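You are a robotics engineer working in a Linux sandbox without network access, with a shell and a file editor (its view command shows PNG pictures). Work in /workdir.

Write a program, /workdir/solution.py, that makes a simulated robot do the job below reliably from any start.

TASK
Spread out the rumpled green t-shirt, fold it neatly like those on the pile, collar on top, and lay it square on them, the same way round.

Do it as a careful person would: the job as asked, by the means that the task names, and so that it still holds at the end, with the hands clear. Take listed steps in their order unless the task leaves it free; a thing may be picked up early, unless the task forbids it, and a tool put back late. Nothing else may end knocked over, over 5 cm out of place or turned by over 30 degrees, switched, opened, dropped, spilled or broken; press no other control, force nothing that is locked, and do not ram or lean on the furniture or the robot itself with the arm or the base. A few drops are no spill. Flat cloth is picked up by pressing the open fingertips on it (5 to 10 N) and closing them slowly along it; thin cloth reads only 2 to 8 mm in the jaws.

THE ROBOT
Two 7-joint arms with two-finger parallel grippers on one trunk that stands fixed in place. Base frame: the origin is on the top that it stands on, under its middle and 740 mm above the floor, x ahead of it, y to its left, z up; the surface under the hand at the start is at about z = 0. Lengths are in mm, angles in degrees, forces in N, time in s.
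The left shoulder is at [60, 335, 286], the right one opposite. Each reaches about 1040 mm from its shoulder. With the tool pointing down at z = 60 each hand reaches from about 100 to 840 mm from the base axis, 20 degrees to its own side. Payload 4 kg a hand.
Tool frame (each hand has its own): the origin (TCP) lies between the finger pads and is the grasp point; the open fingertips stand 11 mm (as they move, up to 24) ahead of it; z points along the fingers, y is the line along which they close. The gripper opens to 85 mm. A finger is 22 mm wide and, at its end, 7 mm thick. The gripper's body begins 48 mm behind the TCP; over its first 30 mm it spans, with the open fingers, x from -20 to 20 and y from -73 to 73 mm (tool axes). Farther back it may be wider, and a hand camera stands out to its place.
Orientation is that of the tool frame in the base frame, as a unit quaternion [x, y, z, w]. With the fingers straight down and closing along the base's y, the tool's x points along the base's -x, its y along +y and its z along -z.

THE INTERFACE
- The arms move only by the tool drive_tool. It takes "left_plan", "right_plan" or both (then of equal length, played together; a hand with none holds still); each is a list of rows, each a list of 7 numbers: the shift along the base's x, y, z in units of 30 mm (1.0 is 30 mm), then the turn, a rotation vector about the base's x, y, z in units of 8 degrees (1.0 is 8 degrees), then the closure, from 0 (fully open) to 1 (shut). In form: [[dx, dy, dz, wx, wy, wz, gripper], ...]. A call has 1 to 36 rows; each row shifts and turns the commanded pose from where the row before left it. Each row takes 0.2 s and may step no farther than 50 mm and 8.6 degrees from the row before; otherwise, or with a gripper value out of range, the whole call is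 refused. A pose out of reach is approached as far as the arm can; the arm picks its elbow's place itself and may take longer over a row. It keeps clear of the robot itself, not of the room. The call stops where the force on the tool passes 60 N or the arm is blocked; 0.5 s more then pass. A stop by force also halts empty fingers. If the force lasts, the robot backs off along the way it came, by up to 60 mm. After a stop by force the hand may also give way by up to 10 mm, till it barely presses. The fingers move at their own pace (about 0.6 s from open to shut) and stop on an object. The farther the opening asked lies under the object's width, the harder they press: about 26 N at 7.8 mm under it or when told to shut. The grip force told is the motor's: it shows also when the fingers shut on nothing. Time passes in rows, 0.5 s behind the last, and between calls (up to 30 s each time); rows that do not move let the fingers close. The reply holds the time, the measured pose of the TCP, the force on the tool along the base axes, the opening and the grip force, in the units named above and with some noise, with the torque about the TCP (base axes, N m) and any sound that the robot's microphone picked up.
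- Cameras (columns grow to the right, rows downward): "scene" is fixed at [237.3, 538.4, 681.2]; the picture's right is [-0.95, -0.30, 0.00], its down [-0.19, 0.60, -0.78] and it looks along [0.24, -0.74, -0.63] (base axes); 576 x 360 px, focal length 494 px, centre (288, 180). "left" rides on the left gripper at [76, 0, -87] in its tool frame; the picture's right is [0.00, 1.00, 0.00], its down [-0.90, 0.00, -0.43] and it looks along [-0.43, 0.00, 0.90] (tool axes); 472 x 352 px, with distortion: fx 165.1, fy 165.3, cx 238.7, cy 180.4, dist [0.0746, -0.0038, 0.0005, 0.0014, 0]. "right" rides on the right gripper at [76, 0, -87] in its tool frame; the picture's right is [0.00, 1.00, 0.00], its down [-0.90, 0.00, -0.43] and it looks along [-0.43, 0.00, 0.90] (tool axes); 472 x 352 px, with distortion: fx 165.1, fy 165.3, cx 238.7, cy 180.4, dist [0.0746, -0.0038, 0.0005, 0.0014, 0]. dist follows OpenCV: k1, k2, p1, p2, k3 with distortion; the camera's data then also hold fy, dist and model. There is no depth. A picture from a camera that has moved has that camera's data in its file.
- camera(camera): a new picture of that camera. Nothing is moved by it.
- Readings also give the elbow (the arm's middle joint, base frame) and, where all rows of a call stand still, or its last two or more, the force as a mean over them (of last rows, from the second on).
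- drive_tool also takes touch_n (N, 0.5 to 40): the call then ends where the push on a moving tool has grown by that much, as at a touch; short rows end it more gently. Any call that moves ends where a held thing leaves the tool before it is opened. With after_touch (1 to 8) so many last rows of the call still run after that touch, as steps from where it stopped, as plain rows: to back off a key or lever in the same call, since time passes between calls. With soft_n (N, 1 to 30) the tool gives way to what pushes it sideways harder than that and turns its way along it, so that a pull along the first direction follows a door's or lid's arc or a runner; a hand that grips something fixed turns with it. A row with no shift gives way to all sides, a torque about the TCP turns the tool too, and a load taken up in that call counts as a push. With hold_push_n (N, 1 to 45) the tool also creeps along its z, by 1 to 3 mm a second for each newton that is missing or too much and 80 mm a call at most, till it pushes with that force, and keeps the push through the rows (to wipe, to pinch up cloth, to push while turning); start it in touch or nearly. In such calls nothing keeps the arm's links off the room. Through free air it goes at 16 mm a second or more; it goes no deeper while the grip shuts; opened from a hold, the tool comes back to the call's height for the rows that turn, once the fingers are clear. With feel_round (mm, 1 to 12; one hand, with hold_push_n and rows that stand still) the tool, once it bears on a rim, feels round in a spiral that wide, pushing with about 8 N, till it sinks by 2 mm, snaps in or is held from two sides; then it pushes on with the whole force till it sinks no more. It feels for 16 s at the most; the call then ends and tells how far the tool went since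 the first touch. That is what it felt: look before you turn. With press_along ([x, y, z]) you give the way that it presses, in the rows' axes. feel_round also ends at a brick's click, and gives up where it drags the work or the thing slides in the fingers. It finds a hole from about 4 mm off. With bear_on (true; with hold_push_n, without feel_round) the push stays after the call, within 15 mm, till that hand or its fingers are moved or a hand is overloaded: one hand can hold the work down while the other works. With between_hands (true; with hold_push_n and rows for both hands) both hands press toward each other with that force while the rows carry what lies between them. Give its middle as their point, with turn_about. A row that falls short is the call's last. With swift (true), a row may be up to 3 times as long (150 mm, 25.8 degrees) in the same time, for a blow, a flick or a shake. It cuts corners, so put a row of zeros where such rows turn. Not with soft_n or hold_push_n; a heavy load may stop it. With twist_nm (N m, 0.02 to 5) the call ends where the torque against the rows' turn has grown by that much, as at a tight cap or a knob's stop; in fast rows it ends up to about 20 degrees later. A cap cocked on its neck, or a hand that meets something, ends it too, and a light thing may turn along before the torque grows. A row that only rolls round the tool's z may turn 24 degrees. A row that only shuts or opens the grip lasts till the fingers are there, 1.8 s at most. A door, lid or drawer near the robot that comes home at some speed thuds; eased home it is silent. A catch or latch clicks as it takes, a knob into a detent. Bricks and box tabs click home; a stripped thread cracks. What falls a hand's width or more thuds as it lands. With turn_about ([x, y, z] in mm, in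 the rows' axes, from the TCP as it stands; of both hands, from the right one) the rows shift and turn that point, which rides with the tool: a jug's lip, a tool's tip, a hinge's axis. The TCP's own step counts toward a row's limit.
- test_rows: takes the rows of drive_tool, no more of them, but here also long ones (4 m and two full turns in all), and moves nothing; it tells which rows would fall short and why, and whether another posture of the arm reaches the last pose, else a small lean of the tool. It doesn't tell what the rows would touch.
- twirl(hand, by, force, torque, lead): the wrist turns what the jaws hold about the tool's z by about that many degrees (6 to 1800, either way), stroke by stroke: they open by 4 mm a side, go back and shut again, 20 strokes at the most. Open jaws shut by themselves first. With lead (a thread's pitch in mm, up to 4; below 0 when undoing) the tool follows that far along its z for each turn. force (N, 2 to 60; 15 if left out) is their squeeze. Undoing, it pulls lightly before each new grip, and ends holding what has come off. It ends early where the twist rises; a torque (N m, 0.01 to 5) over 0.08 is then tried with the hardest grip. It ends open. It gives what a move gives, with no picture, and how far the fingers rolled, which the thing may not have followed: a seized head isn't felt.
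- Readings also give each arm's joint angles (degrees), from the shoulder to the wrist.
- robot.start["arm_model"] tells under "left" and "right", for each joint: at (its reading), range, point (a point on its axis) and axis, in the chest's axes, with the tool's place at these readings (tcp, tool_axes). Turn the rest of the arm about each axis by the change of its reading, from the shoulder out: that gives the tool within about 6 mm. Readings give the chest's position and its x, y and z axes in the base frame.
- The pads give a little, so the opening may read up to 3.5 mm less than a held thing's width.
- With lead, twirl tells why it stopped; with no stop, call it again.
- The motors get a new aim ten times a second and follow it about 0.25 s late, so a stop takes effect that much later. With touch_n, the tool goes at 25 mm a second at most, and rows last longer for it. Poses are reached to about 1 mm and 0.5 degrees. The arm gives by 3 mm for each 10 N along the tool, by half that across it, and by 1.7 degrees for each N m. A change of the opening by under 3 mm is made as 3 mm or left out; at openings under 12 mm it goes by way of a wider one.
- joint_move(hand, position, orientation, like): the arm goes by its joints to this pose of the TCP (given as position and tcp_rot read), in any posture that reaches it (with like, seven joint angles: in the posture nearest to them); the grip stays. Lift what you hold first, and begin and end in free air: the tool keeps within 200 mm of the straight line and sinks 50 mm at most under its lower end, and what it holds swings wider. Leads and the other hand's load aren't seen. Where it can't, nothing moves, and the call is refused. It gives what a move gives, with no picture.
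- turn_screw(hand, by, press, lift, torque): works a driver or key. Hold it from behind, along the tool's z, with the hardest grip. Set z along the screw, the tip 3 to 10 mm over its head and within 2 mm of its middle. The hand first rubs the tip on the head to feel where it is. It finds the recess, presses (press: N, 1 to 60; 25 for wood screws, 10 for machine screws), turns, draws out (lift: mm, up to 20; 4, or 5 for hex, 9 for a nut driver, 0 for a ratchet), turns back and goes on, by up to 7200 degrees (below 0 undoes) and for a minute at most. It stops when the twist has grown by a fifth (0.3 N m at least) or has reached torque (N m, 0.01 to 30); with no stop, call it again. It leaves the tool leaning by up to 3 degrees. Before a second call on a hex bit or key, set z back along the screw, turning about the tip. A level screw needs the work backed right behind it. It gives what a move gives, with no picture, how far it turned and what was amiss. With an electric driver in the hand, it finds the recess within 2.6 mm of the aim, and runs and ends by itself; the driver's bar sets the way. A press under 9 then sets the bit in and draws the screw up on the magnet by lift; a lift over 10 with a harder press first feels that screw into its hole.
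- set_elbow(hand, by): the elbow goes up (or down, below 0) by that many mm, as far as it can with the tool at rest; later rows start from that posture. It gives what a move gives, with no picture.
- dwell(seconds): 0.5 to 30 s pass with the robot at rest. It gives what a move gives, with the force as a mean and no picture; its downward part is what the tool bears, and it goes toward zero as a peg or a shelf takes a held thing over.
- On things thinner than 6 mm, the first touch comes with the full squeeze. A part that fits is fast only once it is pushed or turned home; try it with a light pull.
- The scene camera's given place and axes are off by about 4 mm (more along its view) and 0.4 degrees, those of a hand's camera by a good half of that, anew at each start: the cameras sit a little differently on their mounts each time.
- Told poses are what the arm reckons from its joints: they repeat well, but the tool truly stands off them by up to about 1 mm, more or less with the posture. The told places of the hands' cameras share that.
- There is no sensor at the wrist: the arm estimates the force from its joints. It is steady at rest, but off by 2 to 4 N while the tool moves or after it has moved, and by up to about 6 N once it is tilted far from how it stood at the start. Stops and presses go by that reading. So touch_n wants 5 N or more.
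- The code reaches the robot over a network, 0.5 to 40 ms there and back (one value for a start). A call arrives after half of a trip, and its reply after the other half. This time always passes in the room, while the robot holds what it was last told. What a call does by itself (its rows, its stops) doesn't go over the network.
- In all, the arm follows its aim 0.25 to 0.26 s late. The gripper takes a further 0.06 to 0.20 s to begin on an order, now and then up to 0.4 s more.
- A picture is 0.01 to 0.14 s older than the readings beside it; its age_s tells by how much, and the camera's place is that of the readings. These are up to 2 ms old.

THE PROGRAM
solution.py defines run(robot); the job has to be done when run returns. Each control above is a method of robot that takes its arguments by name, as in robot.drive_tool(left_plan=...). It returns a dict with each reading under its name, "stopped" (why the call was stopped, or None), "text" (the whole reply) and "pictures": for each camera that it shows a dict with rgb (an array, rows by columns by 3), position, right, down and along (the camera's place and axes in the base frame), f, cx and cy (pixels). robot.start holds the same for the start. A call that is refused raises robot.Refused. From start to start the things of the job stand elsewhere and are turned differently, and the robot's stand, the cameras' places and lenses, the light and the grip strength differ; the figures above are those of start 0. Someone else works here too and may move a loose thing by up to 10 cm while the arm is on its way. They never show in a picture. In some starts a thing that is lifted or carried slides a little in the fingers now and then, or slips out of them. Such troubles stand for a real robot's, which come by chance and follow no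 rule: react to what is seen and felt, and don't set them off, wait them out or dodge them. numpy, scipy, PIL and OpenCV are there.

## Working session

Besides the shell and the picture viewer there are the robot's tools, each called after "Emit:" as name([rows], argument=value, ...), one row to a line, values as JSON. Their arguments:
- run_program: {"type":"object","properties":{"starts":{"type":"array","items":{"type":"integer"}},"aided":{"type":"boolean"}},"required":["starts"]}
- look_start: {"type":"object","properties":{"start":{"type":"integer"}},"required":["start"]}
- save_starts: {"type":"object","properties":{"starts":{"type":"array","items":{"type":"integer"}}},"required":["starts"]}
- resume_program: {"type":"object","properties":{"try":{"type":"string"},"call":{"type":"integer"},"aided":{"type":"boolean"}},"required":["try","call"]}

Start 0 reads:
t: 0.0
left_position: [427.9, 169.1, 275.4]
left_tcp_rot: [0.0, 1.0, 0.0, 0.001]
left_contact_force: [0.0, 0.0, 0.0]
left_wrist_torque: [0.0, 0.0, 0.0]
left_width: 85.3
left_grasp_force: 0.1
left_joint angles: [-3.6, 18.2, -36.1, 94.6, 11.2, 70.8, 145.1]
left_elbow: [187.0, 345.1, 686.9]
right_position: [484.8, -246.2, 307.0]
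right_tcp_rot: [0.001, 1.0, 0.0, 0.001]
right_contact_force: [0.0, 0.0, 0.0]
right_wrist_torque: [0.0, 0.0, 0.0]
right_width: 85.3
right_grasp_force: 0.1
right_joint angles: [-27.9, 29.2, -62.7, 84.2, 26.0, 82.2, 144.7]
right_elbow: [233.0, -431.0, 656.0]
chest position: [-0.0, 0.1, 285.9]
chest axes: [[1.0, 0.0, 0.0], [0.0, 1.0, 0.0], [0.0, 0.0, 1.0]]
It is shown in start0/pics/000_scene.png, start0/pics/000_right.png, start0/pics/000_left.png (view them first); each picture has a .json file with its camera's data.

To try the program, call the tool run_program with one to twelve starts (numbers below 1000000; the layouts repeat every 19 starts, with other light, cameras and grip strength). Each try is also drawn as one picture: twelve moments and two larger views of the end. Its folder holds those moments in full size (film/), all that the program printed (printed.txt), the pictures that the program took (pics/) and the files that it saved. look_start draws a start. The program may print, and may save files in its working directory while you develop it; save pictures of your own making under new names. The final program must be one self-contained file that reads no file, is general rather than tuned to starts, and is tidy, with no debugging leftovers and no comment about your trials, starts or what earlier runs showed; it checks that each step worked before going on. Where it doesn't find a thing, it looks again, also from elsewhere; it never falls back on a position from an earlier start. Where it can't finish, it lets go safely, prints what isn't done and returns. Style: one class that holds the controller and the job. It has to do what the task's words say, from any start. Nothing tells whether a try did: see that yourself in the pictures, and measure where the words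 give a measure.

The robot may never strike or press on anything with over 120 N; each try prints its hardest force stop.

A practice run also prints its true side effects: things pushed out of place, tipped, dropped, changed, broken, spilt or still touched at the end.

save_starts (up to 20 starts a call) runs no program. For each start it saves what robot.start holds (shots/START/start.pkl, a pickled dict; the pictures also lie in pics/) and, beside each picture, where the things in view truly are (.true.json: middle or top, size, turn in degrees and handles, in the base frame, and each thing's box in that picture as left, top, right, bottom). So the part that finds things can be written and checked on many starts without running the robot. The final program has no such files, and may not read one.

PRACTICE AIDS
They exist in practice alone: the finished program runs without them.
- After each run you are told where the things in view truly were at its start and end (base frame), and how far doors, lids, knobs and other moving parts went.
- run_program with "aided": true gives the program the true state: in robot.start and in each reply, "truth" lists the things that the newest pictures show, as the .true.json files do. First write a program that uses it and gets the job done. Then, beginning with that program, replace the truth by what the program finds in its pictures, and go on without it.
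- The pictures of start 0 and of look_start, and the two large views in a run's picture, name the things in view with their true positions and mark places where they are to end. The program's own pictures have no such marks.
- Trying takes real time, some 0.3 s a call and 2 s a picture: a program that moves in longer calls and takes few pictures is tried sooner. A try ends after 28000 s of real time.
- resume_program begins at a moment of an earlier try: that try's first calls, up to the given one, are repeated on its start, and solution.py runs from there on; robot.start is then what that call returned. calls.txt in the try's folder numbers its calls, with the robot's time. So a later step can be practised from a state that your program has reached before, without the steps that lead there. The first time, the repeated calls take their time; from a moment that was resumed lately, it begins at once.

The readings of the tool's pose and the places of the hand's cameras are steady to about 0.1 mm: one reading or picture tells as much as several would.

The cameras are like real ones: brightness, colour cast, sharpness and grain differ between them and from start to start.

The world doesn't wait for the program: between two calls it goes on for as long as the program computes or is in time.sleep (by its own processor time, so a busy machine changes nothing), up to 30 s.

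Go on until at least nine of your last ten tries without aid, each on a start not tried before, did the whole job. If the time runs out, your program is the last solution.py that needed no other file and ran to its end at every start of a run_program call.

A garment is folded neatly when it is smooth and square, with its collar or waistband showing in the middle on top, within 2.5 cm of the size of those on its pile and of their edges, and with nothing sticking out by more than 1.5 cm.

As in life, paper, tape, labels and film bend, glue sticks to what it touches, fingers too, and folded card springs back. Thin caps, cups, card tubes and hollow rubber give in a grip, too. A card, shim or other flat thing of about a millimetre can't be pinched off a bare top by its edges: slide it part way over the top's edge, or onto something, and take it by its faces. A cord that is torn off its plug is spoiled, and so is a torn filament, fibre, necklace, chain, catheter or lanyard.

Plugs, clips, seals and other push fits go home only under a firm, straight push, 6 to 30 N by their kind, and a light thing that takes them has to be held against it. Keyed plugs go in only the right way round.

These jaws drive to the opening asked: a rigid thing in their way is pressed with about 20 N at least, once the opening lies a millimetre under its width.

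```bash
cd /workdir; ls -laR . | head -50; cat start0/pics/*.json; nproc; free -g; python3 -c "import sys; print(sys.version)"; pip list 2>/dev/null
```

```text
.:
total 16
drwxr-xr-x  4 agent agent 4096 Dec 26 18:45 .
drwxr-xr-x 22 root  root  4096 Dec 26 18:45 ..
drwxr-xr-x  2 agent agent 4096 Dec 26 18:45 pics
drwxr-xr-x  3 agent agent 4096 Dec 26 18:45 start0

./pics:
total 8
drwxr-xr-x 2 agent agent 4096 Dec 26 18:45 .
drwxr-xr-x 4 agent agent 4096 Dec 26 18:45 ..

./start0:
total 12
drwxr-xr-x 3 agent agent 4096 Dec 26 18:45 .
drwxr-xr-x 4 agent agent 4096 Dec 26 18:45 ..
drwxr-xr-x 2 agent agent 4096 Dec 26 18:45 pics

./start0/pics:
total 724
drwxr-xr-x 2 agent agent   4096 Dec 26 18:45 .
drwxr-xr-x 3 agent agent   4096 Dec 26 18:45 ..
-rw-r--r-- 1 agent agent    269 Jan  1  1970 000_left.json
-rw-r--r-- 1 agent agent 210696 Jan  1  1970 000_left.png
-rw-r--r-- 1 agent agent    271 Jan  1  1970 000_right.json
-rw-r--r-- 1 agent agent 195950 Jan  1  1970 000_right.png
-rw-r--r-- 1 agent agent    194 Jan  1  1970 000_scene.json
-rw-r--r-- 1 agent agent 309133 Jan  1  1970 000_scene.png
{"position": [351.2, 169.7, 362.0], "right": [0.0002, 1.0, 0.0001], "down": [0.9017, -0.0002, 0.4323], "along": [0.4323, 0.0001, -0.9017], "f": 165.1, "cx": 238.7, "cy": 180.4, "fy": 165.3, "dist": [0.0746, -0.0038, 0.0005, 0.0014, 0], "model": "radial", "age_s": 0.04}{"position": [409.1, -245.7, 394.0], "right": [0.002, 1.0, 0.0007], "down": [0.9017, -0.0022, 0.4323], "along": [0.4323, -0.0003, -0.9017], "f": 165.1, "cx": 238.7, "cy": 180.4, "fy": 165.3, "dist": [0.0746, -0.0038, 0.0005, 0.0014, 0], "model": "radial", "age_s": 0.026}{"position": [237.3, 538.4, 681.2], "right": [-0.9527, -0.304, 0.0], "down": [-0.1912, 0.5992, -0.7774], "along": [0.2363, -0.7406, -0.629], "f": 494.5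, "cx": 288.0, "cy": 180.0, "age_s": 0.071}2
               total        used        free      shared  buff/cache   available
Mem:               3           0           3           0           0           3
Swap:              0           0           0
3.13.15 (main, Aug  5 2026, 12:25:43) [GCC 15.3.0]
```

View /workdir/start0/pics/000_scene.png

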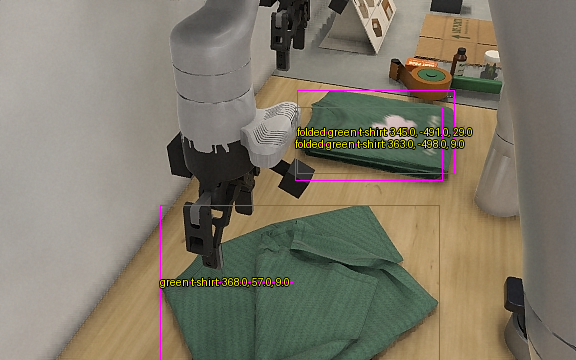

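View /workdir/start0/pics/000_right.png

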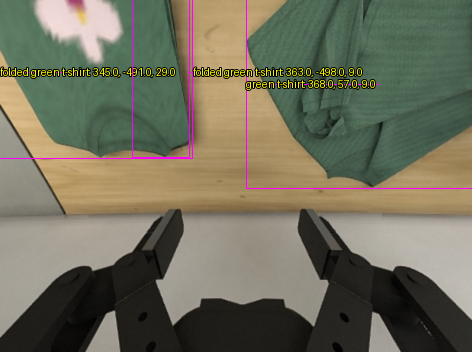

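View /workdir/start0/pics/000_left.png

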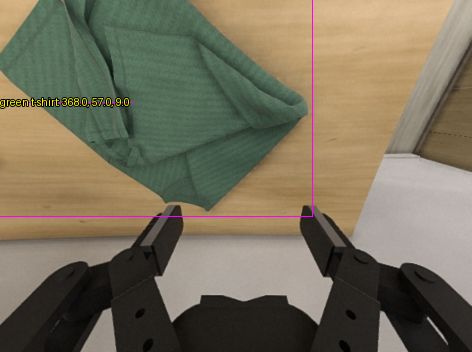

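Emit:
save_starts(starts=[0,1,2,3,4,5,6,7,8,9,10,11,12,13,14,15,16,17,18])

```text
shots/0: start.pkl, pics/000_scene.true.json, pics/000_right.true.json, pics/000_left.true.json
shots/1: start.pkl, pics/000_scene.true.json, pics/000_right.true.json, pics/000_left.true.json
shots/2: start.pkl, pics/000_scene.true.json, pics/000_right.true.json, pics/000_left.true.json
shots/3: start.pkl, pics/000_scene.true.json, pics/000_right.true.json, pics/000_left.true.json
shots/4: start.pkl, pics/000_scene.true.json, pics/000_right.true.json, pics/000_left.true.json
shots/5: start.pkl, pics/000_scene.true.json, pics/000_right.true.json, pics/000_left.true.json
shots/6: start.pkl, pics/000_scene.true.json, pics/000_right.true.json, pics/000_left.true.json
shots/7: start.pkl, pics/000_scene.true.json, pics/000_right.true.json, pics/000_left.true.json
shots/8: start.pkl, pics/000_scene.true.json, pics/000_right.true.json, pics/000_left.true.json
shots/9: start.pkl, pics/000_scene.true.json, pics/000_right.true.json, pics/000_left.true.json
shots/10: start.pkl, pics/000_scene.true.json, pics/000_right.true.json, pics/000_left.true.json
shots/11: start.pkl, pics/000_scene.true.json, pics/000_right.true.json, pics/000_left.true.json
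shots/12: start.pkl, pics/000_scene.true.json, pics/000_right.true.json, pics/000_left.true.json
shots/13: start.pkl, pics/000_scene.true.json, pics/000_right.true.json, pics/000_left.true.json
shots/14: start.pkl, pics/000_scene.true.json, pics/000_right.true.json, pics/000_left.true.json
shots/15: start.pkl, pics/000_scene.true.json, pics/000_right.true.json, pics/000_left.true.json
shots/16: start.pkl, pics/000_scene.true.json, pics/000_right.true.json, pics/000_left.true.json
shots/17: start.pkl, pics/000_scene.true.json, pics/000_right.true.json, pics/000_left.true.json
shots/18: start.pkl, pics/000_scene.true.json, pics/000_right.true.json, pics/000_left.true.json
```

```bash
cd /workdir; python3 -c "
import numpy, scipy, cv2, PIL
print(numpy.__version__, scipy.__version__, cv2.__version__, PIL.__version__)"; python3 -m pip list 2>/dev/null; which gcc g++ cc clang; ls /workdir/shots /workdir/shots/0 /workdir/shots/0/pics
```

```text
2.3.5 1.16.1 4.12.0 12.3.0
/workdir/shots:
0
1
10
11
12
13
14
15
16
17
18
2
3
4
5
6
7
8
9

/workdir/shots/0:
pics
start.pkl

/workdir/shots/0/pics:
000_left.json
000_left.png
000_left.true.json
000_right.json
000_right.png
000_right.true.json
000_scene.json
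000_scene.png
000_scene.true.jsonwhich: no gcc in (/usr/local/sbin:/usr/local/bin:/usr/sbin:/usr/bin:/sbin:/bin)
which: no g++ in (/usr/local/sbin:/usr/local/bin:/usr/sbin:/usr/bin:/sbin:/bin)
which: no cc in (/usr/local/sbin:/usr/local/bin:/usr/sbin:/usr/bin:/sbin:/bin)
which: no clang in (/usr/local/sbin:/usr/local/bin:/usr/sbin:/usr/bin:/sbin:/bin)
```

```bash
cd /workdir; cat shots/0/pics/*.true.json; echo; python3 -c "
import pickle, json
d=pickle.load(open('shots/0/start.pkl','rb'))
for k,v in d.items():
    if k=='pictures':
        for c,p in v.items(): print(c,{a:(b if a!='rgb' else b.shape) for a,b in p.items()})
    else: print(k,repr(v))
for s in range(19):
    d=pickle.load(open(f'shots/{s}/start.pkl','rb'))
    print(s, d['left_position'], d['right_position'], d['pictures']['scene']['position'], d['pictures']['scene']['along'], d['chest position'])
    seen={}
    for c in ['scene','left','right']:
        t=json.load(open(f'shots/{s}/pics/000_{c}.true.json'))
        if c=='scene': print('   ',t)
"
mkdir -p dev; python3 -c "
import cv2, numpy as np
for part,rng in enumerate([range(0,5),range(5,10),range(10,15),range(15,19)]):
    rows=[]
    for s in rng:
        ims=[cv2.imread(f'shots/{s}/pics/000_{c}.png') for c in ['scene','left','right']]
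        ims=[cv2.copyMakeBorder(i,0,360-i.shape[0],0,0,0) for i in ims]
        r=np.hstack(ims); cv2.putText(r,str(s),(5,30),0,1,(0,0,255),2); rows.append(r)
    cv2.imwrite(f'dev/ov{part}.png',np.vstack(rows))
"
```

```text
{"time_s": 0.0, "things": [{"name": "green t-shirt", "centre": [368.0, 57.0, 9.0], "corners": [[376.0, 293.0, 30.0], [155.0, -22.0, 12.0], [314.0, -234.0, 2.0], [612.0, 88.0, 8.0]], "top_z": 62.0, "own_corners": [[257.0, -39.0, 10.0], [419.0, -54.0, 38.0], [339.0, -225.0, 1.0], [268.0, 67.0, 7.0]], "lies_open": 0.39, "neck": [598.0, 60.0, 2.0], "box": [-13, -17, 312, 216]}, {"name": "folded green t-shirt", "centre": [345.0, -491.0, 29.0], "size": [286.0, 372.0, 20.0], "yaw": -89.0, "tilt": 0, "foot_top_z": [20.0, 39.0]}, {"name": "folded green t-shirt", "centre": [363.0, -498.0, 9.0], "size": [286.0, 372.0, 20.0], "yaw": -91.0, "tilt": 0, "foot_top_z": [-4.0, 22.0]}]}{"time_s": 0.0, "things": [{"name": "green t-shirt", "centre": [368.0, 57.0, 9.0], "corners": [[376.0, 293.0, 30.0], [155.0, -22.0, 12.0], [314.0, -234.0, 2.0], [612.0, 88.0, 8.0]], "top_z": 62.0, "own_corners": [[257.0, -39.0, 10.0], [419.0, -54.0, 38.0], [339.0, -225.0, 1.0], [268.0, 67.0, 7.0]], "lies_open": 0.39, "neck": [598.0, 60.0, 2.0], "box": [246, -20, 510, 188]}, {"name": "folded green t-shirt", "centre": [345.0, -491.0, 29.0], "size": [286.0, 372.0, 20.0], "yaw": -89.0, "tilt": 0, "foot_top_z": [20.0, 39.0], "box": [-29, -19, 192, 158]}, {"name": "folded green t-shirt", "centre": [363.0, -498.0, 9.0], "size": [286.0, 372.0, 20.0], "yaw": -91.0, "tilt": 0, "foot_top_z": [-4.0, 22.0], "box": [132, -4, 189, 157]}]}{"time_s": 0.0, "things": [{"name": "green t-shirt", "centre": [368.0, 57.0, 9.0], "corners": [[376.0, 293.0, 30.0], [155.0, -22.0, 12.0], [314.0, -234.0, 2.0], [612.0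, 88.0, 8.0]], "top_z": 62.0, "own_corners": [[257.0, -39.0, 10.0], [419.0, -54.0, 38.0], [339.0, -225.0, 1.0], [268.0, 67.0, 7.0]], "lies_open": 0.39, "neck": [598.0, 60.0, 2.0], "box": [160, 205, 439, 360]}, {"name": "folded green t-shirt", "centre": [345.0, -491.0, 29.0], "size": [286.0, 372.0, 20.0], "yaw": -89.0, "tilt": 0, "foot_top_z": [20.0, 39.0], "box": [297, 90, 454, 173]}, {"name": "folded green t-shirt", "centre": [363.0, -498.0, 9.0], "size": [286.0, 372.0, 20.0], "yaw": -91.0, "tilt": 0, "foot_top_z": [-4.0, 22.0], "box": [295, 107, 442, 180]}]}
stopped None
text 't: 0.0\nleft_position: [427.9, 169.1, 275.4]\nleft_tcp_rot: [0.0, 1.0, 0.0, 0.001]\nleft_contact_force: [0.0, 0.0, 0.0]\nleft_wrist_torque: [0.0, 0.0, 0.0]\nleft_width: 85.3\nleft_grasp_force: 0.1\nleft_joint angles: [-3.6, 18.2, -36.1, 94.6, 11.2, 70.8, 145.1]\nleft_elbow: [187.0, 345.1, 686.9]\nright_position: [484.8, -246.2, 307.0]\nright_tcp_rot: [0.001, 1.0, 0.0, 0.001]\nright_contact_force: [0.0, 0.0, 0.0]\nright_wrist_torque: [0.0, 0.0, 0.0]\nright_width: 85.3\nright_grasp_force: 0.1\nright_joint angles: [-27.9, 29.2, -62.7, 84.2, 26.0, 82.2, 144.7]\nright_elbow: [233.0, -431.0, 656.0]\nchest position: [-0.0, 0.1, 285.9]\nchest axes: [[1.0, 0.0, 0.0], [0.0, 1.0, 0.0], [0.0, 0.0, 1.0]]'
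t 0.0
left_position [427.9, 169.1, 275.4]
left_tcp_rot [0.0, 1.0, 0.0, 0.001]
left_contact_force [0.0, 0.0, 0.0]
left_wrist_torque [0.0, 0.0, 0.0]
left_width 85.3
left_grasp_force 0.1
left_joint angles [-3.6, 18.2, -36.1, 94.6, 11.2, 70.8, 145.1]
left_elbow [187.0, 345.1, 686.9]
right_position [484.8, -246.2, 307.0]
right_tcp_rot [0.001, 1.0, 0.0, 0.001]
right_contact_force [0.0, 0.0, 0.0]
right_wrist_torque [0.0, 0.0, 0.0]
right_width 85.3
right_grasp_force 0.1
right_joint angles [-27.9, 29.2, -62.7, 84.2, 26.0, 82.2, 144.7]
right_elbow [233.0, -431.0, 656.0]
chest position [-0.0, 0.1, 285.9]
chest axes [[1.0, 0.0, 0.0], [0.0, 1.0, 0.0], [0.0, 0.0, 1.0]]
scene {'position': array([237.3, 538.4, 681.2]), 'right': array([-0.9527, -0.304 ,  0.    ]), 'down': array([-0.1912,  0.5992, -0.7774]), 'along': array([ 0.2363, -0.7406, -0.629 ]), 'f': 494.5, 'cx': 288.0, 'cy': 180.0, 'age_s': 0.071, 'rgb': (360, 576, 3)}
right {'position': array([ 409.1, -245.7,  394. ]), 'right': array([2.e-03, 1.e+00, 7.e-04]), 'down': array([ 0.9017, -0.0022,  0.4323]), 'along': array([ 4.323e-01, -3.000e-04, -9.017e-01]), 'f': 165.1, 'cx': 238.7, 'cy': 180.4, 'fy': 165.3, 'dist': array([ 0.0746, -0.0038,  0.0005,  0.0014,  0.    ]), 'model': 'radial', 'age_s': 0.026, 'rgb': (352, 472, 3)}
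left {'position': array([351.2, 169.7, 362. ]), 'right': array([2.e-04, 1.e+00, 1.e-04]), 'down': array([ 9.017e-01, -2.000e-04,  4.323e-01]), 'along': array([ 4.323e-01,  1.000e-04, -9.017e-01]), 'f': 165.1, 'cx': 238.7, 'cy': 180.4, 'fy': 165.3, 'dist': array([ 0.0746, -0.0038,  0.0005,  0.0014,  0.    ]), 'model': 'radial', 'age_s': 0.04, 'rgb': (352, 472, 3)}
arm_model {'left': {'at': [-3.58, 18.15, -36.08, 94.64, 11.24, 70.77, 145.11], 'range': [[-175.0, 175.0], [-126.0, 126.0], [-175.0, 175.0], [2.0, 145.0], [-175.0, 175.0], [-117.0, 117.0], [-175.0, 175.0]], 'point': [[60.0, 330.0, -128.3], [59.7, 335.4, 0.0], [124.7, 345.8, 199.9], [186.8, 344.6, 401.0], [345.2, 226.7, 333.9], [427.3, 169.4, 299.2], [427.5, 169.2, 131.7]], 'axis': [[0.0, 0.0, -1.0], [-0.0625, 0.998, 0.0], [0.3109, 0.0195, 0.9502], [0.508, 0.8416, -0.1835], [0.7755, -0.5396, -0.3278], [0.5714, 0.8207, 0.0008], [0.0018, -0.0003, -1.0]], 'slides': [False, False, False, False, False, False, False], 'tcp': [427.8, 169.2, -10.3], 'tool_axes': [[-1.0, -0.0008, -0.0018], [-0.0008, 1.0, -0.0003], [0.0018, -0.0003, -1.0]]}, 'right': {'at': [-27.89, 29.19, -62.73, 84.2, 25.99, 82.18, 144.66], 'range': [[-175.0, 175.0], [-126.0, 126.0], [-175.0, 175.0], [2.0, 145.0], [-175.0, 175.0], [-117.0, 117.0], [-175.0, 175.0]], 'point': [[60.0, -330.0, -128.3], [57.5, -334.8, 0.0], [145.2, -388.4, 183.7], [232.8, -431.5, 370.1], [398.5, -307.3, 345.0], [484.0, -246.5, 330.7], [484.3, -246.3, 163.3]], 'axis': [[0.0, 0.0, 1.0], [0.4678, 0.8838, 0.0], [-0.431, 0.2281, -0.873], [-0.4715, 0.768, 0.4334], [-0.809, -0.5723, 0.1341], [-0.5776, 0.8163, -0.001], [-0.0022, -0.0003, 1.0]], 'slides': [False, False, False, False, False, False, False], 'tcp': [484.6, -246.3, 21.2], 'tool_axes': [[-1.0, 0.001, -0.0022], [0.001, 1.0,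 0.0003], [0.0022, 0.0003, -1.0]]}}
0 [427.9, 169.1, 275.4] [484.8, -246.2, 307.0] [237.3 538.4 681.2] [ 0.2363 -0.7406 -0.629 ] [-0.0, 0.1, 285.9]
    {'time_s': 0.0, 'things': [{'name': 'green t-shirt', 'centre': [368.0, 57.0, 9.0], 'corners': [[376.0, 293.0, 30.0], [155.0, -22.0, 12.0], [314.0, -234.0, 2.0], [612.0, 88.0, 8.0]], 'top_z': 62.0, 'own_corners': [[257.0, -39.0, 10.0], [419.0, -54.0, 38.0], [339.0, -225.0, 1.0], [268.0, 67.0, 7.0]], 'lies_open': 0.39, 'neck': [598.0, 60.0, 2.0], 'box': [160, 205, 439, 360]}, {'name': 'folded green t-shirt', 'centre': [345.0, -491.0, 29.0], 'size': [286.0, 372.0, 20.0], 'yaw': -89.0, 'tilt': 0, 'foot_top_z': [20.0, 39.0], 'box': [297, 90, 454, 173]}, {'name': 'folded green t-shirt', 'centre': [363.0, -498.0, 9.0], 'size': [286.0, 372.0, 20.0], 'yaw': -91.0, 'tilt': 0, 'foot_top_z': [-4.0, 22.0], 'box': [295, 107, 442, 180]}]}
1 [412.8, 202.6, 301.6] [493.3, -227.7, 263.8] [592.1 468.3 673.5] [-0.4265 -0.6311 -0.648 ] [0.2, -0.1, 285.9]
    {'time_s': 0.0, 'things': [{'name': 'green t-shirt', 'centre': [357.0, -19.0, 9.0], 'corners': [[269.0, 201.0, 30.0], [195.0, -177.0, 12.0], [426.0, -307.0, 2.0], [567.0, 109.0, 8.0]], 'top_z': 62.0, 'own_corners': [[294.0, -151.0, 10.0], [449.0, -99.0, 38.0], [445.0, -288.0, 1.0], [262.0, -50.0, 7.0]], 'lies_open': 0.39, 'neck': [566.0, 78.0, 2.0], 'box': [109, 191, 372, 360]}, {'name': 'folded green t-shirt', 'centre': [395.0, -491.0, 29.0], 'size': [286.0, 372.0, 20.0], 'yaw': -89.0, 'tilt': 0, 'foot_top_z': [20.0, 39.0], 'box': [28, 86, 216, 194]}, {'name': 'folded green t-shirt', 'centre': [413.0, -498.0, 9.0], 'size': [286.0, 372.0, 20.0], 'yaw': -91.0, 'tilt': 0, 'foot_top_z': [-4.0, 22.0], 'box': [28, 142, 213, 201]}]}
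2 [439.0, 136.4, 305.3] [479.9, -254.9, 335.6] [-31.4 311.9 743. ] [ 0.5729 -0.4808 -0.6638] [-0.0, -0.1, 285.8]
    {'time_s': 0.0, 'things': [{'name': 'green t-shirt', 'centre': [388.0, 4.0, 9.0], 'corners': [[276.0, 212.0, 30.0], [245.0, -172.0, 12.0], [490.0, -274.0, 2.0], [583.0, 155.0, 8.0]], 'top_z': 62.0, 'own_corners': [[342.0, -135.0, 10.0], [489.0, -65.0, 38.0], [507.0, -253.0, 1.0], [298.0, -38.0, 7.0]], 'lies_open': 0.39, 'neck': [585.0, 124.0, 2.0], 'box': [138, 195, 398, 360]}, {'name': 'folded green t-shirt', 'centre': [395.0, -491.0, 29.0], 'size': [286.0, 372.0, 20.0], 'yaw': -89.0, 'tilt': 0, 'foot_top_z': [20.0, 39.0], 'box': [353, 113, 548, 239]}, {'name': 'folded green t-shirt', 'centre': [413.0, -498.0, 9.0], 'size': [286.0, 372.0, 20.0], 'yaw': -91.0, 'tilt': 0, 'foot_top_z': [-4.0, 22.0], 'box': [352, 147, 544, 243]}]}
3 [448.3, 104.4, 297.7] [459.2, -290.9, 312.5] [ 57.1 374.6 729.2] [ 0.3738 -0.6331 -0.6778] [-0.2, -0.1, 285.9]
    {'time_s': 0.0, 'things': [{'name': 'green t-shirt', 'centre': [306.0, -22.0, 9.0], 'corners': [[244.0, 206.0, 30.0], [126.0, -160.0, 12.0], [341.0, -316.0, 2.0], [530.0, 80.0, 8.0]], 'top_z': 63.0, 'own_corners': [[229.0, -146.0, 10.0], [388.0, -112.0, 38.0], [363.0, -299.0, 1.0], [209.0, -42.0, 7.0]], 'lies_open': 0.39, 'neck': [525.0, 50.0, 2.0], 'box': [152, 194, 413, 360]}, {'name': 'folded green t-shirt', 'centre': [345.0, -541.0, 29.0], 'size': [286.0, 372.0, 20.0], 'yaw': -89.0, 'tilt': 0, 'foot_top_z': [20.0, 39.0], 'box': [301, 82, 473, 186]}, {'name': 'folded green t-shirt', 'centre': [363.0, -548.0, 9.0], 'size': [286.0, 372.0, 20.0], 'yaw': -91.0, 'tilt': 0, 'foot_top_z': [-4.0, 22.0], 'box': [300, 126, 470, 191]}]}
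4 [417.0, 348.8, 301.7] [454.2, -67.9, 251.2] [-114.2  418.6  703.4] [ 0.6484 -0.3988 -0.6485] [0.0, -0.1, 285.7]
    {'time_s': 0.0, 'things': [{'name': 'green t-shirt', 'centre': [353.0, 100.0, 9.0], 'corners': [[276.0, 324.0, 30.0], [183.0, -50.0, 12.0], [407.0, -191.0, 2.0], [569.0, 217.0, 8.0]], 'top_z': 62.0, 'own_corners': [[284.0, -29.0, 10.0], [441.0, 16.0, 38.0], [427.0, -173.0, 1.0], [257.0, 73.0, 7.0]], 'lies_open': 0.39, 'neck': [567.0, 186.0, 2.0], 'box': [197, 194, 436, 340]}, {'name': 'folded green t-shirt', 'centre': [395.0, -391.0, 29.0], 'size': [286.0, 372.0, 20.0], 'yaw': -89.0, 'tilt': 0, 'foot_top_z': [20.0, 39.0], 'box': [392, 110, 576, 231]}, {'name': 'folded green t-shirt', 'centre': [413.0, -398.0, 9.0], 'size': [286.0, 372.0, 20.0], 'yaw': -91.0, 'tilt': 0, 'foot_top_z': [-4.0, 22.0], 'box': [392, 147, 576, 234]}]}
5 [445.4, 114.5, 315.9] [459.6, -289.1, 346.2] [-11.6 324.6 734.9] [ 0.5427 -0.5369 -0.6459] [-0.1, 0.2, 285.8]
    {'time_s': 0.0, 'things': [{'name': 'green t-shirt', 'centre': [390.0, -33.0, 9.0], 'corners': [[348.0, 199.0, 30.0], [199.0, -156.0, 12.0], [400.0, -329.0, 2.0], [622.0, 50.0, 8.0]], 'top_z': 63.0, 'own_corners': [[303.0, -150.0, 10.0], [465.0, -130.0, 38.0], [423.0, -314.0, 1.0], [291.0, -45.0, 7.0]], 'lies_open': 0.39, 'neck': [615.0, 19.0, 2.0], 'box': [160, 215, 403, 360]}, {'name': 'folded green t-shirt', 'centre': [395.0, -541.0, 29.0], 'size': [286.0, 372.0, 20.0], 'yaw': -89.0, 'tilt': 0, 'foot_top_z': [20.0, 39.0], 'box': [347, 116, 532, 231]}, {'name': 'folded green t-shirt', 'centre': [413.0, -548.0, 9.0], 'size': [286.0, 372.0, 20.0], 'yaw': -91.0, 'tilt': 0, 'foot_top_z': [-4.0, 22.0], 'box': [346, 151, 529, 235]}]}
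6 [432.3, 156.5, 302.2] [434.7, -150.7, 346.4] [ -67.8 -472.4  591.9] [ 0.4847  0.7084 -0.5131] [-0.1, 0.0, 285.9]
    {'time_s': 0.0, 'things': [{'name': 'green t-shirt', 'centre': [377.0, 4.0, 9.0], 'corners': [[252.0, 204.0, 30.0], [246.0, -181.0, 12.0], [497.0, -267.0, 2.0], [562.0, 167.0, 8.0]], 'top_z': 62.0, 'own_corners': [[340.0, -137.0, 10.0], [483.0, -58.0, 38.0], [513.0, -244.0, 1.0], [290.0, -44.0, 7.0]], 'lies_open': 0.39, 'neck': [566.0, 137.0, 2.0], 'box': [220, 202, 527, 360]}]}
7 [414.1, 199.6, 310.9] [481.7, -251.3, 318.7] [-34.7 322.1 772.3] [ 0.5684 -0.4452 -0.6919] [0.0, -0.0, 285.6]
    {'time_s': 0.0, 'things': [{'name': 'green t-shirt', 'centre': [379.0, 38.0, 9.0], 'corners': [[356.0, 273.0, 30.0], [178.0, -69.0, 12.0], [364.0, -258.0, 2.0], [616.0, 102.0, 8.0]], 'top_z': 62.0, 'own_corners': [[282.0, -72.0, 10.0], [445.0, -65.0, 38.0], [388.0, -245.0, 1.0], [279.0, 34.0, 7.0]], 'lies_open': 0.39, 'neck': [607.0, 72.0, 2.0], 'box': [158, 213, 396, 360]}, {'name': 'folded green t-shirt', 'centre': [395.0, -491.0, 29.0], 'size': [286.0, 372.0, 20.0], 'yaw': -89.0, 'tilt': 0, 'foot_top_z': [20.0, 39.0], 'box': [368, 110, 559, 237]}, {'name': 'folded green t-shirt', 'centre': [413.0, -498.0, 9.0], 'size': [286.0, 372.0, 20.0], 'yaw': -91.0, 'tilt': 0, 'foot_top_z': [-4.0, 22.0], 'box': [367, 143, 555, 240]}]}
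8 [430.8, 160.8, 296.6] [434.5, -150.4, 336.5] [  17.8 -409.3  695.4] [ 0.4753  0.6007 -0.6429] [0.1, 0.0, 285.9]
    {'time_s': 0.0, 'things': [{'name': 'green t-shirt', 'centre': [356.0, 41.0, 9.0], 'corners': [[266.0, 259.0, 30.0], [195.0, -119.0, 12.0], [427.0, -246.0, 2.0], [565.0, 170.0, 8.0]], 'top_z': 63.0, 'own_corners': [[294.0, -92.0, 10.0], [449.0, -38.0, 38.0], [446.0, -227.0, 1.0], [261.0, 9.0, 7.0]], 'lies_open': 0.39, 'neck': [564.0, 140.0, 2.0], 'box': [171, 188, 371, 360]}]}
9 [411.2, 355.6, 324.8] [367.0, -81.6, 345.1] [ 194.4 -479.1  588.6] [ 0.1305  0.8563 -0.4998] [-0.1, 0.0, 285.9]
    {'time_s': 0.0, 'things': [{'name': 'green t-shirt', 'centre': [406.0, 117.0, 9.0], 'corners': [[354.0, 347.0, 30.0], [220.0, -14.0, 12.0], [428.0, -179.0, 2.0], [634.0, 209.0, 8.0]], 'top_z': 62.0, 'own_corners': [[323.0, -4.0, 10.0], [484.0, 23.0, 38.0], [450.0, -163.0, 1.0], [307.0, 101.0, 7.0]], 'lies_open': 0.39, 'neck': [628.0, 178.0, 2.0], 'box': [259, 209, 496, 360]}, {'name': 'folded green t-shirt', 'centre': [395.0, -391.0, 29.0], 'size': [286.0, 372.0, 20.0], 'yaw': -89.0, 'tilt': 0, 'foot_top_z': [20.0, 39.0]}]}
10 [422.9, 182.5, 345.4] [493.9, -228.5, 244.9] [ -29.1 -440.   678. ] [ 0.4438  0.6833 -0.5797] [0.1, 0.2, 285.9]
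    {'time_s': 0.0, 'things': [{'name': 'green t-shirt', 'centre': [402.0, 8.0, 9.0], 'corners': [[268.0, 202.0, 30.0], [279.0, -183.0, 12.0], [534.0, -258.0, 2.0], [579.0, 178.0, 8.0]], 'top_z': 62.0, 'own_corners': [[371.0, -136.0, 10.0], [510.0, -50.0, 38.0], [548.0, -235.0, 1.0], [317.0, -44.0, 7.0]], 'lies_open': 0.39, 'neck': [585.0, 148.0, 2.0], 'box': [232, 204, 465, 360]}, {'name': 'folded green t-shirt', 'centre': [395.0, -491.0, 29.0], 'size': [286.0, 372.0, 20.0], 'yaw': -89.0, 'tilt': 0, 'foot_top_z': [20.0, 39.0]}, {'name': 'folded green t-shirt', 'centre': [413.0, -498.0, 9.0], 'size': [286.0, 372.0, 20.0], 'yaw': -91.0, 'tilt': 0, 'foot_top_z': [-4.0, 22.0]}]}
11 [497.2, 365.0, 254.3] [375.2, -31.9, 307.9] [ 520.3 -395.9  594.1] [-0.3788  0.6939 -0.6124] [-0.1, -0.2, 285.9]
    {'time_s': 0.0, 'things': [{'name': 'green t-shirt', 'centre': [410.0, 139.0, 9.0], 'corners': [[362.0, 371.0, 30.0], [221.0, 13.0, 12.0], [426.0, -156.0, 2.0], [639.0, 227.0, 8.0]], 'top_z': 62.0, 'own_corners': [[324.0, 20.0, 10.0], [486.0, 44.0, 38.0], [448.0, -141.0, 1.0], [311.0, 125.0, 7.0]], 'lies_open': 0.39, 'neck': [633.0, 197.0, 2.0], 'box': [243, 174, 552, 360]}]}
12 [433.5, 153.7, 262.8] [491.4, -232.7, 313.0] [-78.7 372.3 662.2] [ 0.6101 -0.5467 -0.5735] [-0.3, 0.2, 285.9]
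    {'time_s': 0.0, 'things': [{'name': 'green t-shirt', 'centre': [434.0, 36.0, 9.0], 'corners': [[414.0, 271.0, 30.0], [233.0, -70.0, 12.0], [416.0, -260.0, 2.0], [673.0, 96.0, 8.0]], 'top_z': 62.0, 'own_corners': [[335.0, -73.0, 10.0], [499.0, -68.0, 38.0], [440.0, -248.0, 1.0], [335.0, 33.0, 7.0]], 'lies_open': 0.39, 'neck': [663.0, 67.0, 2.0], 'box': [136, 214, 361, 360]}, {'name': 'folded green t-shirt', 'centre': [395.0, -491.0, 29.0], 'size': [286.0, 372.0, 20.0], 'yaw': -89.0, 'tilt': 0, 'foot_top_z': [20.0, 39.0], 'box': [344, 129, 533, 237]}, {'name': 'folded green t-shirt', 'centre': [413.0, -498.0, 9.0], 'size': [286.0, 372.0, 20.0], 'yaw': -91.0, 'tilt': 0, 'foot_top_z': [-4.0, 22.0], 'box': [343, 161, 530, 242]}]}
13 [423.2, 179.8, 323.8] [523.0, -302.2, 246.2] [  63.7 -512.7  743.1] [ 0.2762  0.7236 -0.6326] [-0.0, -0.0, 285.9]
    {'time_s': 0.0, 'things': [{'name': 'green t-shirt', 'centre': [342.0, 33.0, 9.0], 'corners': [[195.0, 218.0, 30.0], [232.0, -166.0, 12.0], [491.0, -223.0, 2.0], [507.0, 215.0, 8.0]], 'top_z': 62.0, 'own_corners': [[320.0, -112.0, 10.0], [453.0, -18.0, 38.0], [504.0, -200.0, 1.0], [260.0, -25.0, 7.0]], 'lies_open': 0.39, 'neck': [515.0, 185.0, 2.0], 'box': [220, 194, 458, 360]}, {'name': 'folded green t-shirt', 'centre': [395.0, -491.0, 29.0], 'size': [286.0, 372.0, 20.0], 'yaw': -89.0, 'tilt': 0, 'foot_top_z': [20.0, 39.0]}, {'name': 'folded green t-shirt', 'centre': [413.0, -498.0, 9.0], 'size': [286.0, 372.0, 20.0], 'yaw': -91.0, 'tilt': 0, 'foot_top_z': [-4.0, 22.0]}]}
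14 [437.3, 141.5, 257.6] [428.1, -167.5, 278.6] [ 252.3 -544.4  606.6] [ 0.0725  0.8129 -0.5778] [-0.1, -0.0, 285.7]
    {'time_s': 0.0, 'things': [{'name': 'green t-shirt', 'centre': [380.0, 16.0, 9.0], 'corners': [[302.0, 239.0, 30.0], [210.0, -135.0, 12.0], [435.0, -275.0, 2.0], [596.0, 133.0, 8.0]], 'top_z': 62.0, 'own_corners': [[311.0, -113.0, 10.0], [468.0, -68.0, 38.0], [455.0, -257.0, 1.0], [284.0, -11.0, 7.0]], 'lies_open': 0.39, 'neck': [594.0, 102.0, 2.0], 'box': [226, 189, 464, 360]}, {'name': 'folded green t-shirt', 'centre': [395.0, -491.0, 29.0], 'size': [286.0, 372.0, 20.0], 'yaw': -89.0, 'tilt': 0, 'foot_top_z': [20.0, 39.0]}, {'name': 'folded green t-shirt', 'centre': [413.0, -498.0, 9.0], 'size': [286.0, 372.0, 20.0], 'yaw': -91.0, 'tilt': 0, 'foot_top_z': [-4.0, 22.0]}]}
15 [411.4, 207.0, 289.5] [474.2, -265.6, 265.2] [ 356.5 -644.9  612. ] [-0.122   0.8327 -0.5401] [0.0, -0.1, 285.8]
    {'time_s': 0.0, 'things': [{'name': 'green t-shirt', 'centre': [364.0, -3.0, 9.0], 'corners': [[255.0, 206.0, 30.0], [218.0, -177.0, 12.0], [461.0, -283.0, 2.0], [561.0, 144.0, 8.0]], 'top_z': 62.0, 'own_corners': [[315.0, -141.0, 10.0], [463.0, -74.0, 38.0], [478.0, -262.0, 1.0], [273.0, -44.0, 7.0]], 'lies_open': 0.39, 'neck': [563.0, 113.0, 2.0], 'box': [242, 192, 477, 360]}, {'name': 'folded green t-shirt', 'centre': [395.0, -491.0, 29.0], 'size': [286.0, 372.0, 20.0], 'yaw': -89.0, 'tilt': 0, 'foot_top_z': [20.0, 39.0]}, {'name': 'folded green t-shirt', 'centre': [413.0, -498.0, 9.0], 'size': [286.0, 372.0, 20.0], 'yaw': -91.0, 'tilt': 0, 'foot_top_z': [-4.0, 22.0]}]}
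16 [416.8, 195.2, 306.3] [518.1, -164.4, 241.0] [  41.6 -437.   703.7] [ 0.2627  0.7298 -0.6312] [-0.1, 0.0, 285.7]
    {'time_s': 0.0, 'things': [{'name': 'green t-shirt', 'centre': [395.0, 64.0, 9.0], 'corners': [[343.0, 294.0, 30.0], [209.0, -67.0, 12.0], [417.0, -232.0, 2.0], [623.0, 156.0, 8.0]], 'top_z': 62.0, 'own_corners': [[312.0, -57.0, 10.0], [473.0, -30.0, 38.0], [439.0, -216.0, 1.0], [296.0, 48.0, 7.0]], 'lies_open': 0.39, 'neck': [617.0, 126.0, 2.0], 'box': [298, 188, 496, 360]}, {'name': 'folded green t-shirt', 'centre': [345.0, -441.0, 29.0], 'size': [286.0, 372.0, 20.0], 'yaw': -89.0, 'tilt': 0, 'foot_top_z': [20.0, 39.0]}, {'name': 'folded green t-shirt', 'centre': [363.0, -448.0, 9.0], 'size': [286.0, 372.0, 20.0], 'yaw': -91.0, 'tilt': 0, 'foot_top_z': [-4.0, 22.0]}]}
17 [440.7, 131.3, 328.5] [424.8, -176.6, 328.3] [104.8 576.6 518.4] [ 0.4444 -0.7738 -0.4514] [0.1, 0.0, 285.8]
    {'time_s': 0.0, 'things': [{'name': 'green t-shirt', 'centre': [358.0, 30.0, 9.0], 'corners': [[235.0, 232.0, 30.0], [224.0, -153.0, 12.0], [474.0, -243.0, 2.0], [544.0, 190.0, 8.0]], 'top_z': 62.0, 'own_corners': [[318.0, -111.0, 10.0], [462.0, -34.0, 38.0], [490.0, -221.0, 1.0], [270.0, -17.0, 7.0]], 'lies_open': 0.39, 'neck': [549.0, 160.0, 2.0], 'box': [158, 203, 436, 360]}, {'name': 'folded green t-shirt', 'centre': [395.0, -491.0, 29.0], 'size': [286.0, 372.0, 20.0], 'yaw': -89.0, 'tilt': 0, 'foot_top_z': [20.0, 39.0], 'box': [322, 127, 423, 192]}]}
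18 [536.3, 87.8, 277.0] [456.4, -295.1, 324.8] [-3.00e-01 -4.24e+02  7.63e+02] [ 0.5476  0.4953 -0.6744] [-0.1, -0.1, 285.7]
    {'time_s': 0.0, 'things': [{'name': 'green t-shirt', 'centre': [426.0, -6.0, 9.0], 'corners': [[434.0, 230.0, 30.0], [213.0, -85.0, 12.0], [372.0, -297.0, 2.0], [670.0, 25.0, 8.0]], 'top_z': 62.0, 'own_corners': [[315.0, -102.0, 10.0], [477.0, -117.0, 38.0], [397.0, -288.0, 1.0], [326.0, 4.0, 7.0]], 'lies_open': 0.39, 'neck': [656.0, -3.0, 2.0], 'box': [190, 187, 388, 360]}, {'name': 'folded green t-shirt', 'centre': [395.0, -541.0, 29.0], 'size': [286.0, 372.0, 20.0], 'yaw': -89.0, 'tilt': 0, 'foot_top_z': [20.0, 39.0]}, {'name': 'folded green t-shirt', 'centre': [413.0, -548.0, 9.0], 'size': [286.0, 372.0, 20.0], 'yaw': -91.0, 'tilt': 0, 'foot_top_z': [-4.0, 22.0]}]}
```

View /workdir/dev/ov0.png

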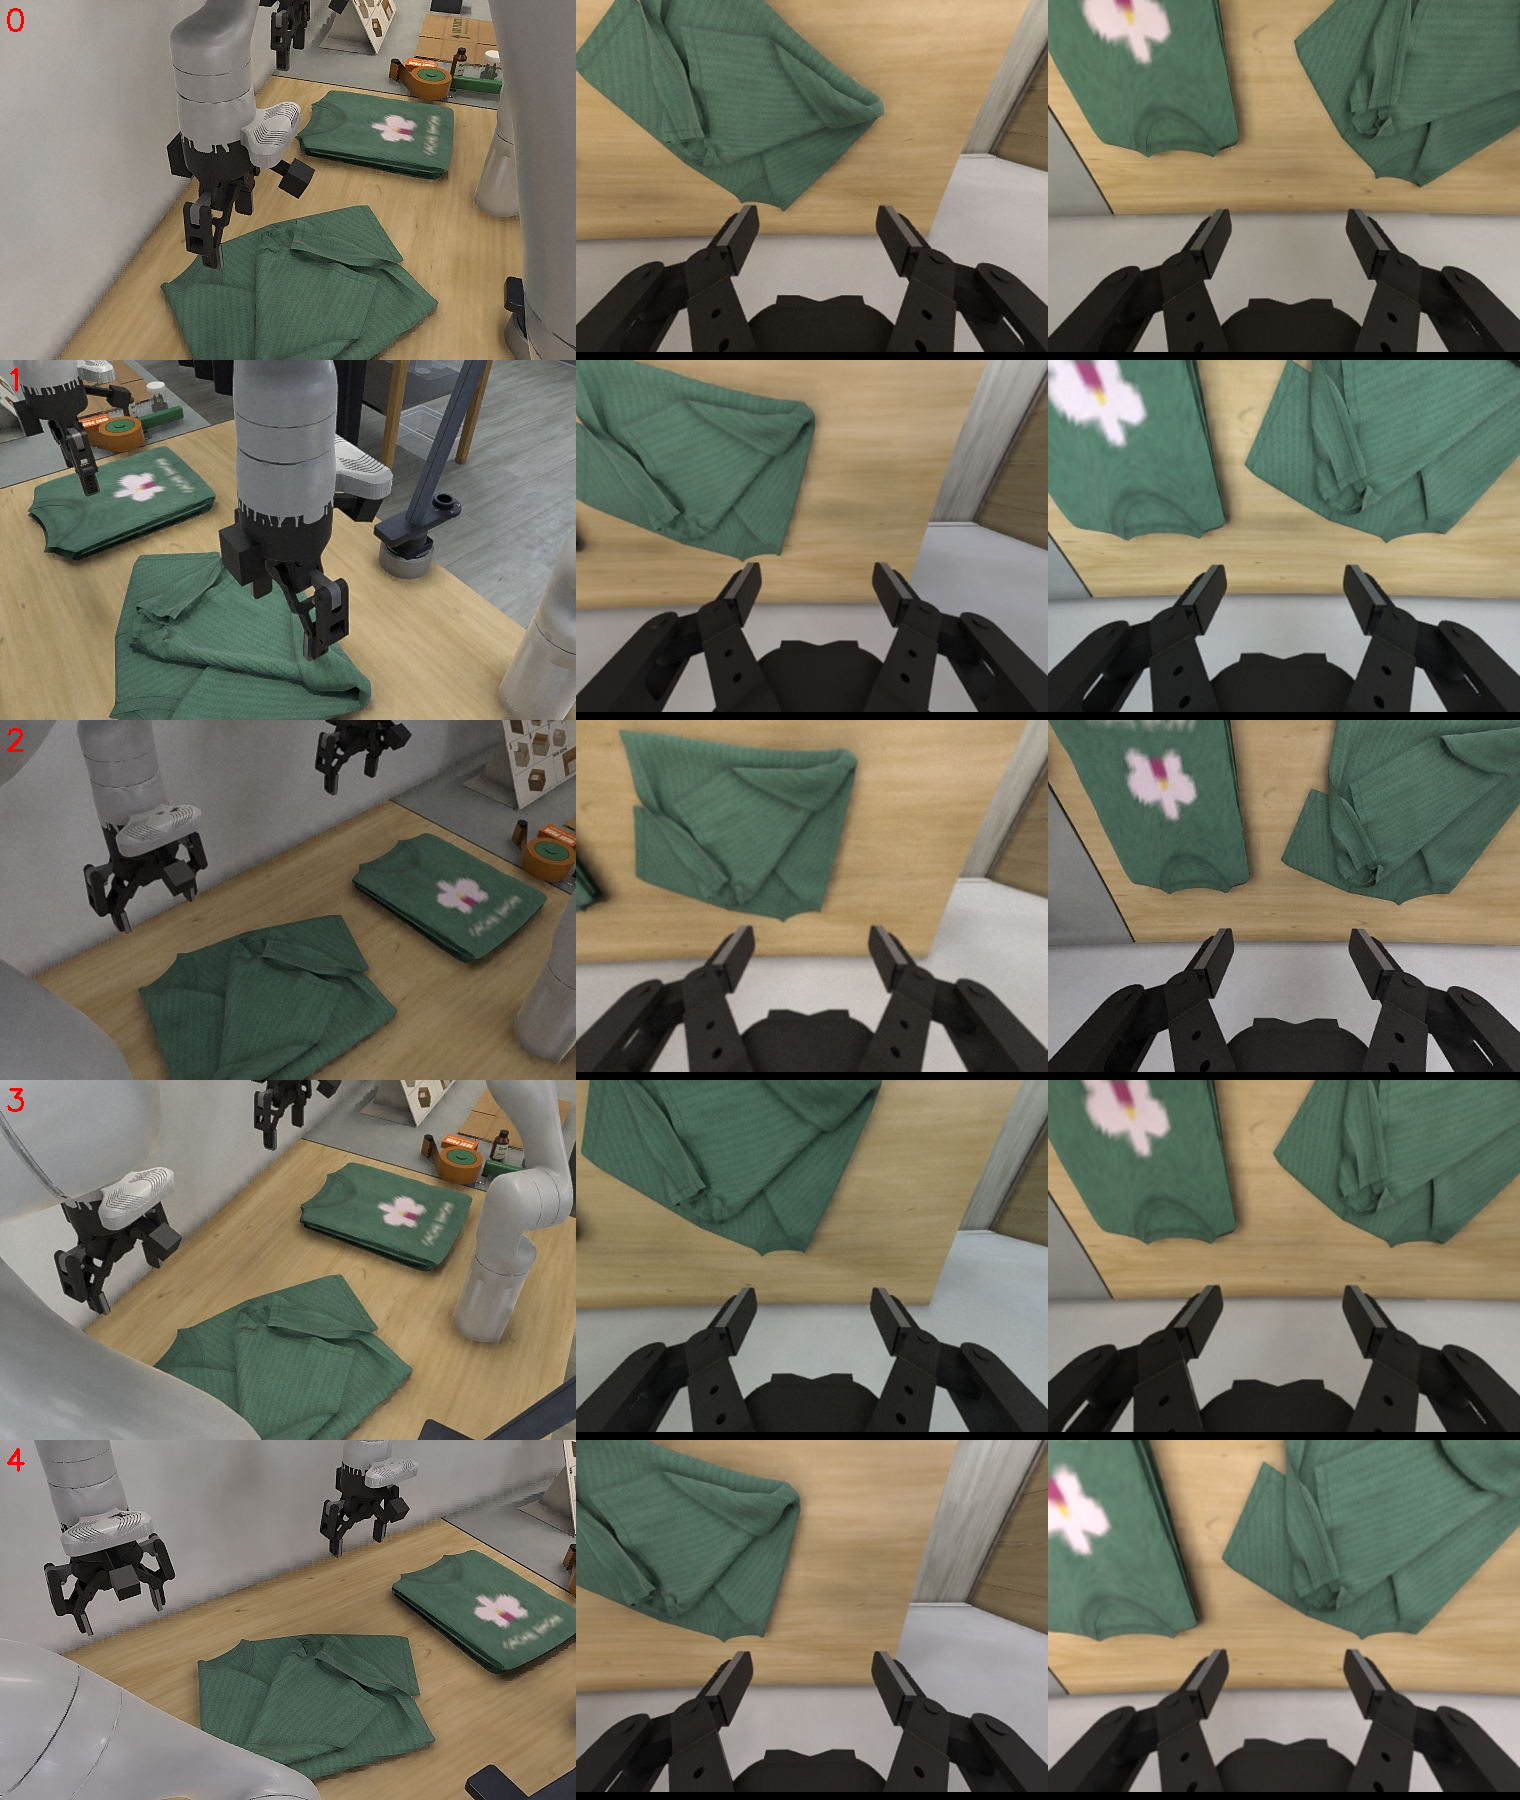

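```bash
cd /workdir; python3 -c "
import cv2, numpy as np
ims=[]
for s in [6,8,9,11]:
    i=cv2.imread(f'shots/{s}/pics/000_scene.png'); i=cv2.resize(i,None,fx=1.4,fy=1.4,interpolation=cv2.INTER_CUBIC); cv2.putText(i,str(s),(5,30),0,1,(0,0,255),2); ims.append(i)
cv2.imwrite('dev/a.png',np.vstack([np.hstack(ims[:2]),np.hstack(ims[2:])]))
"
```

```text
(no output)
```

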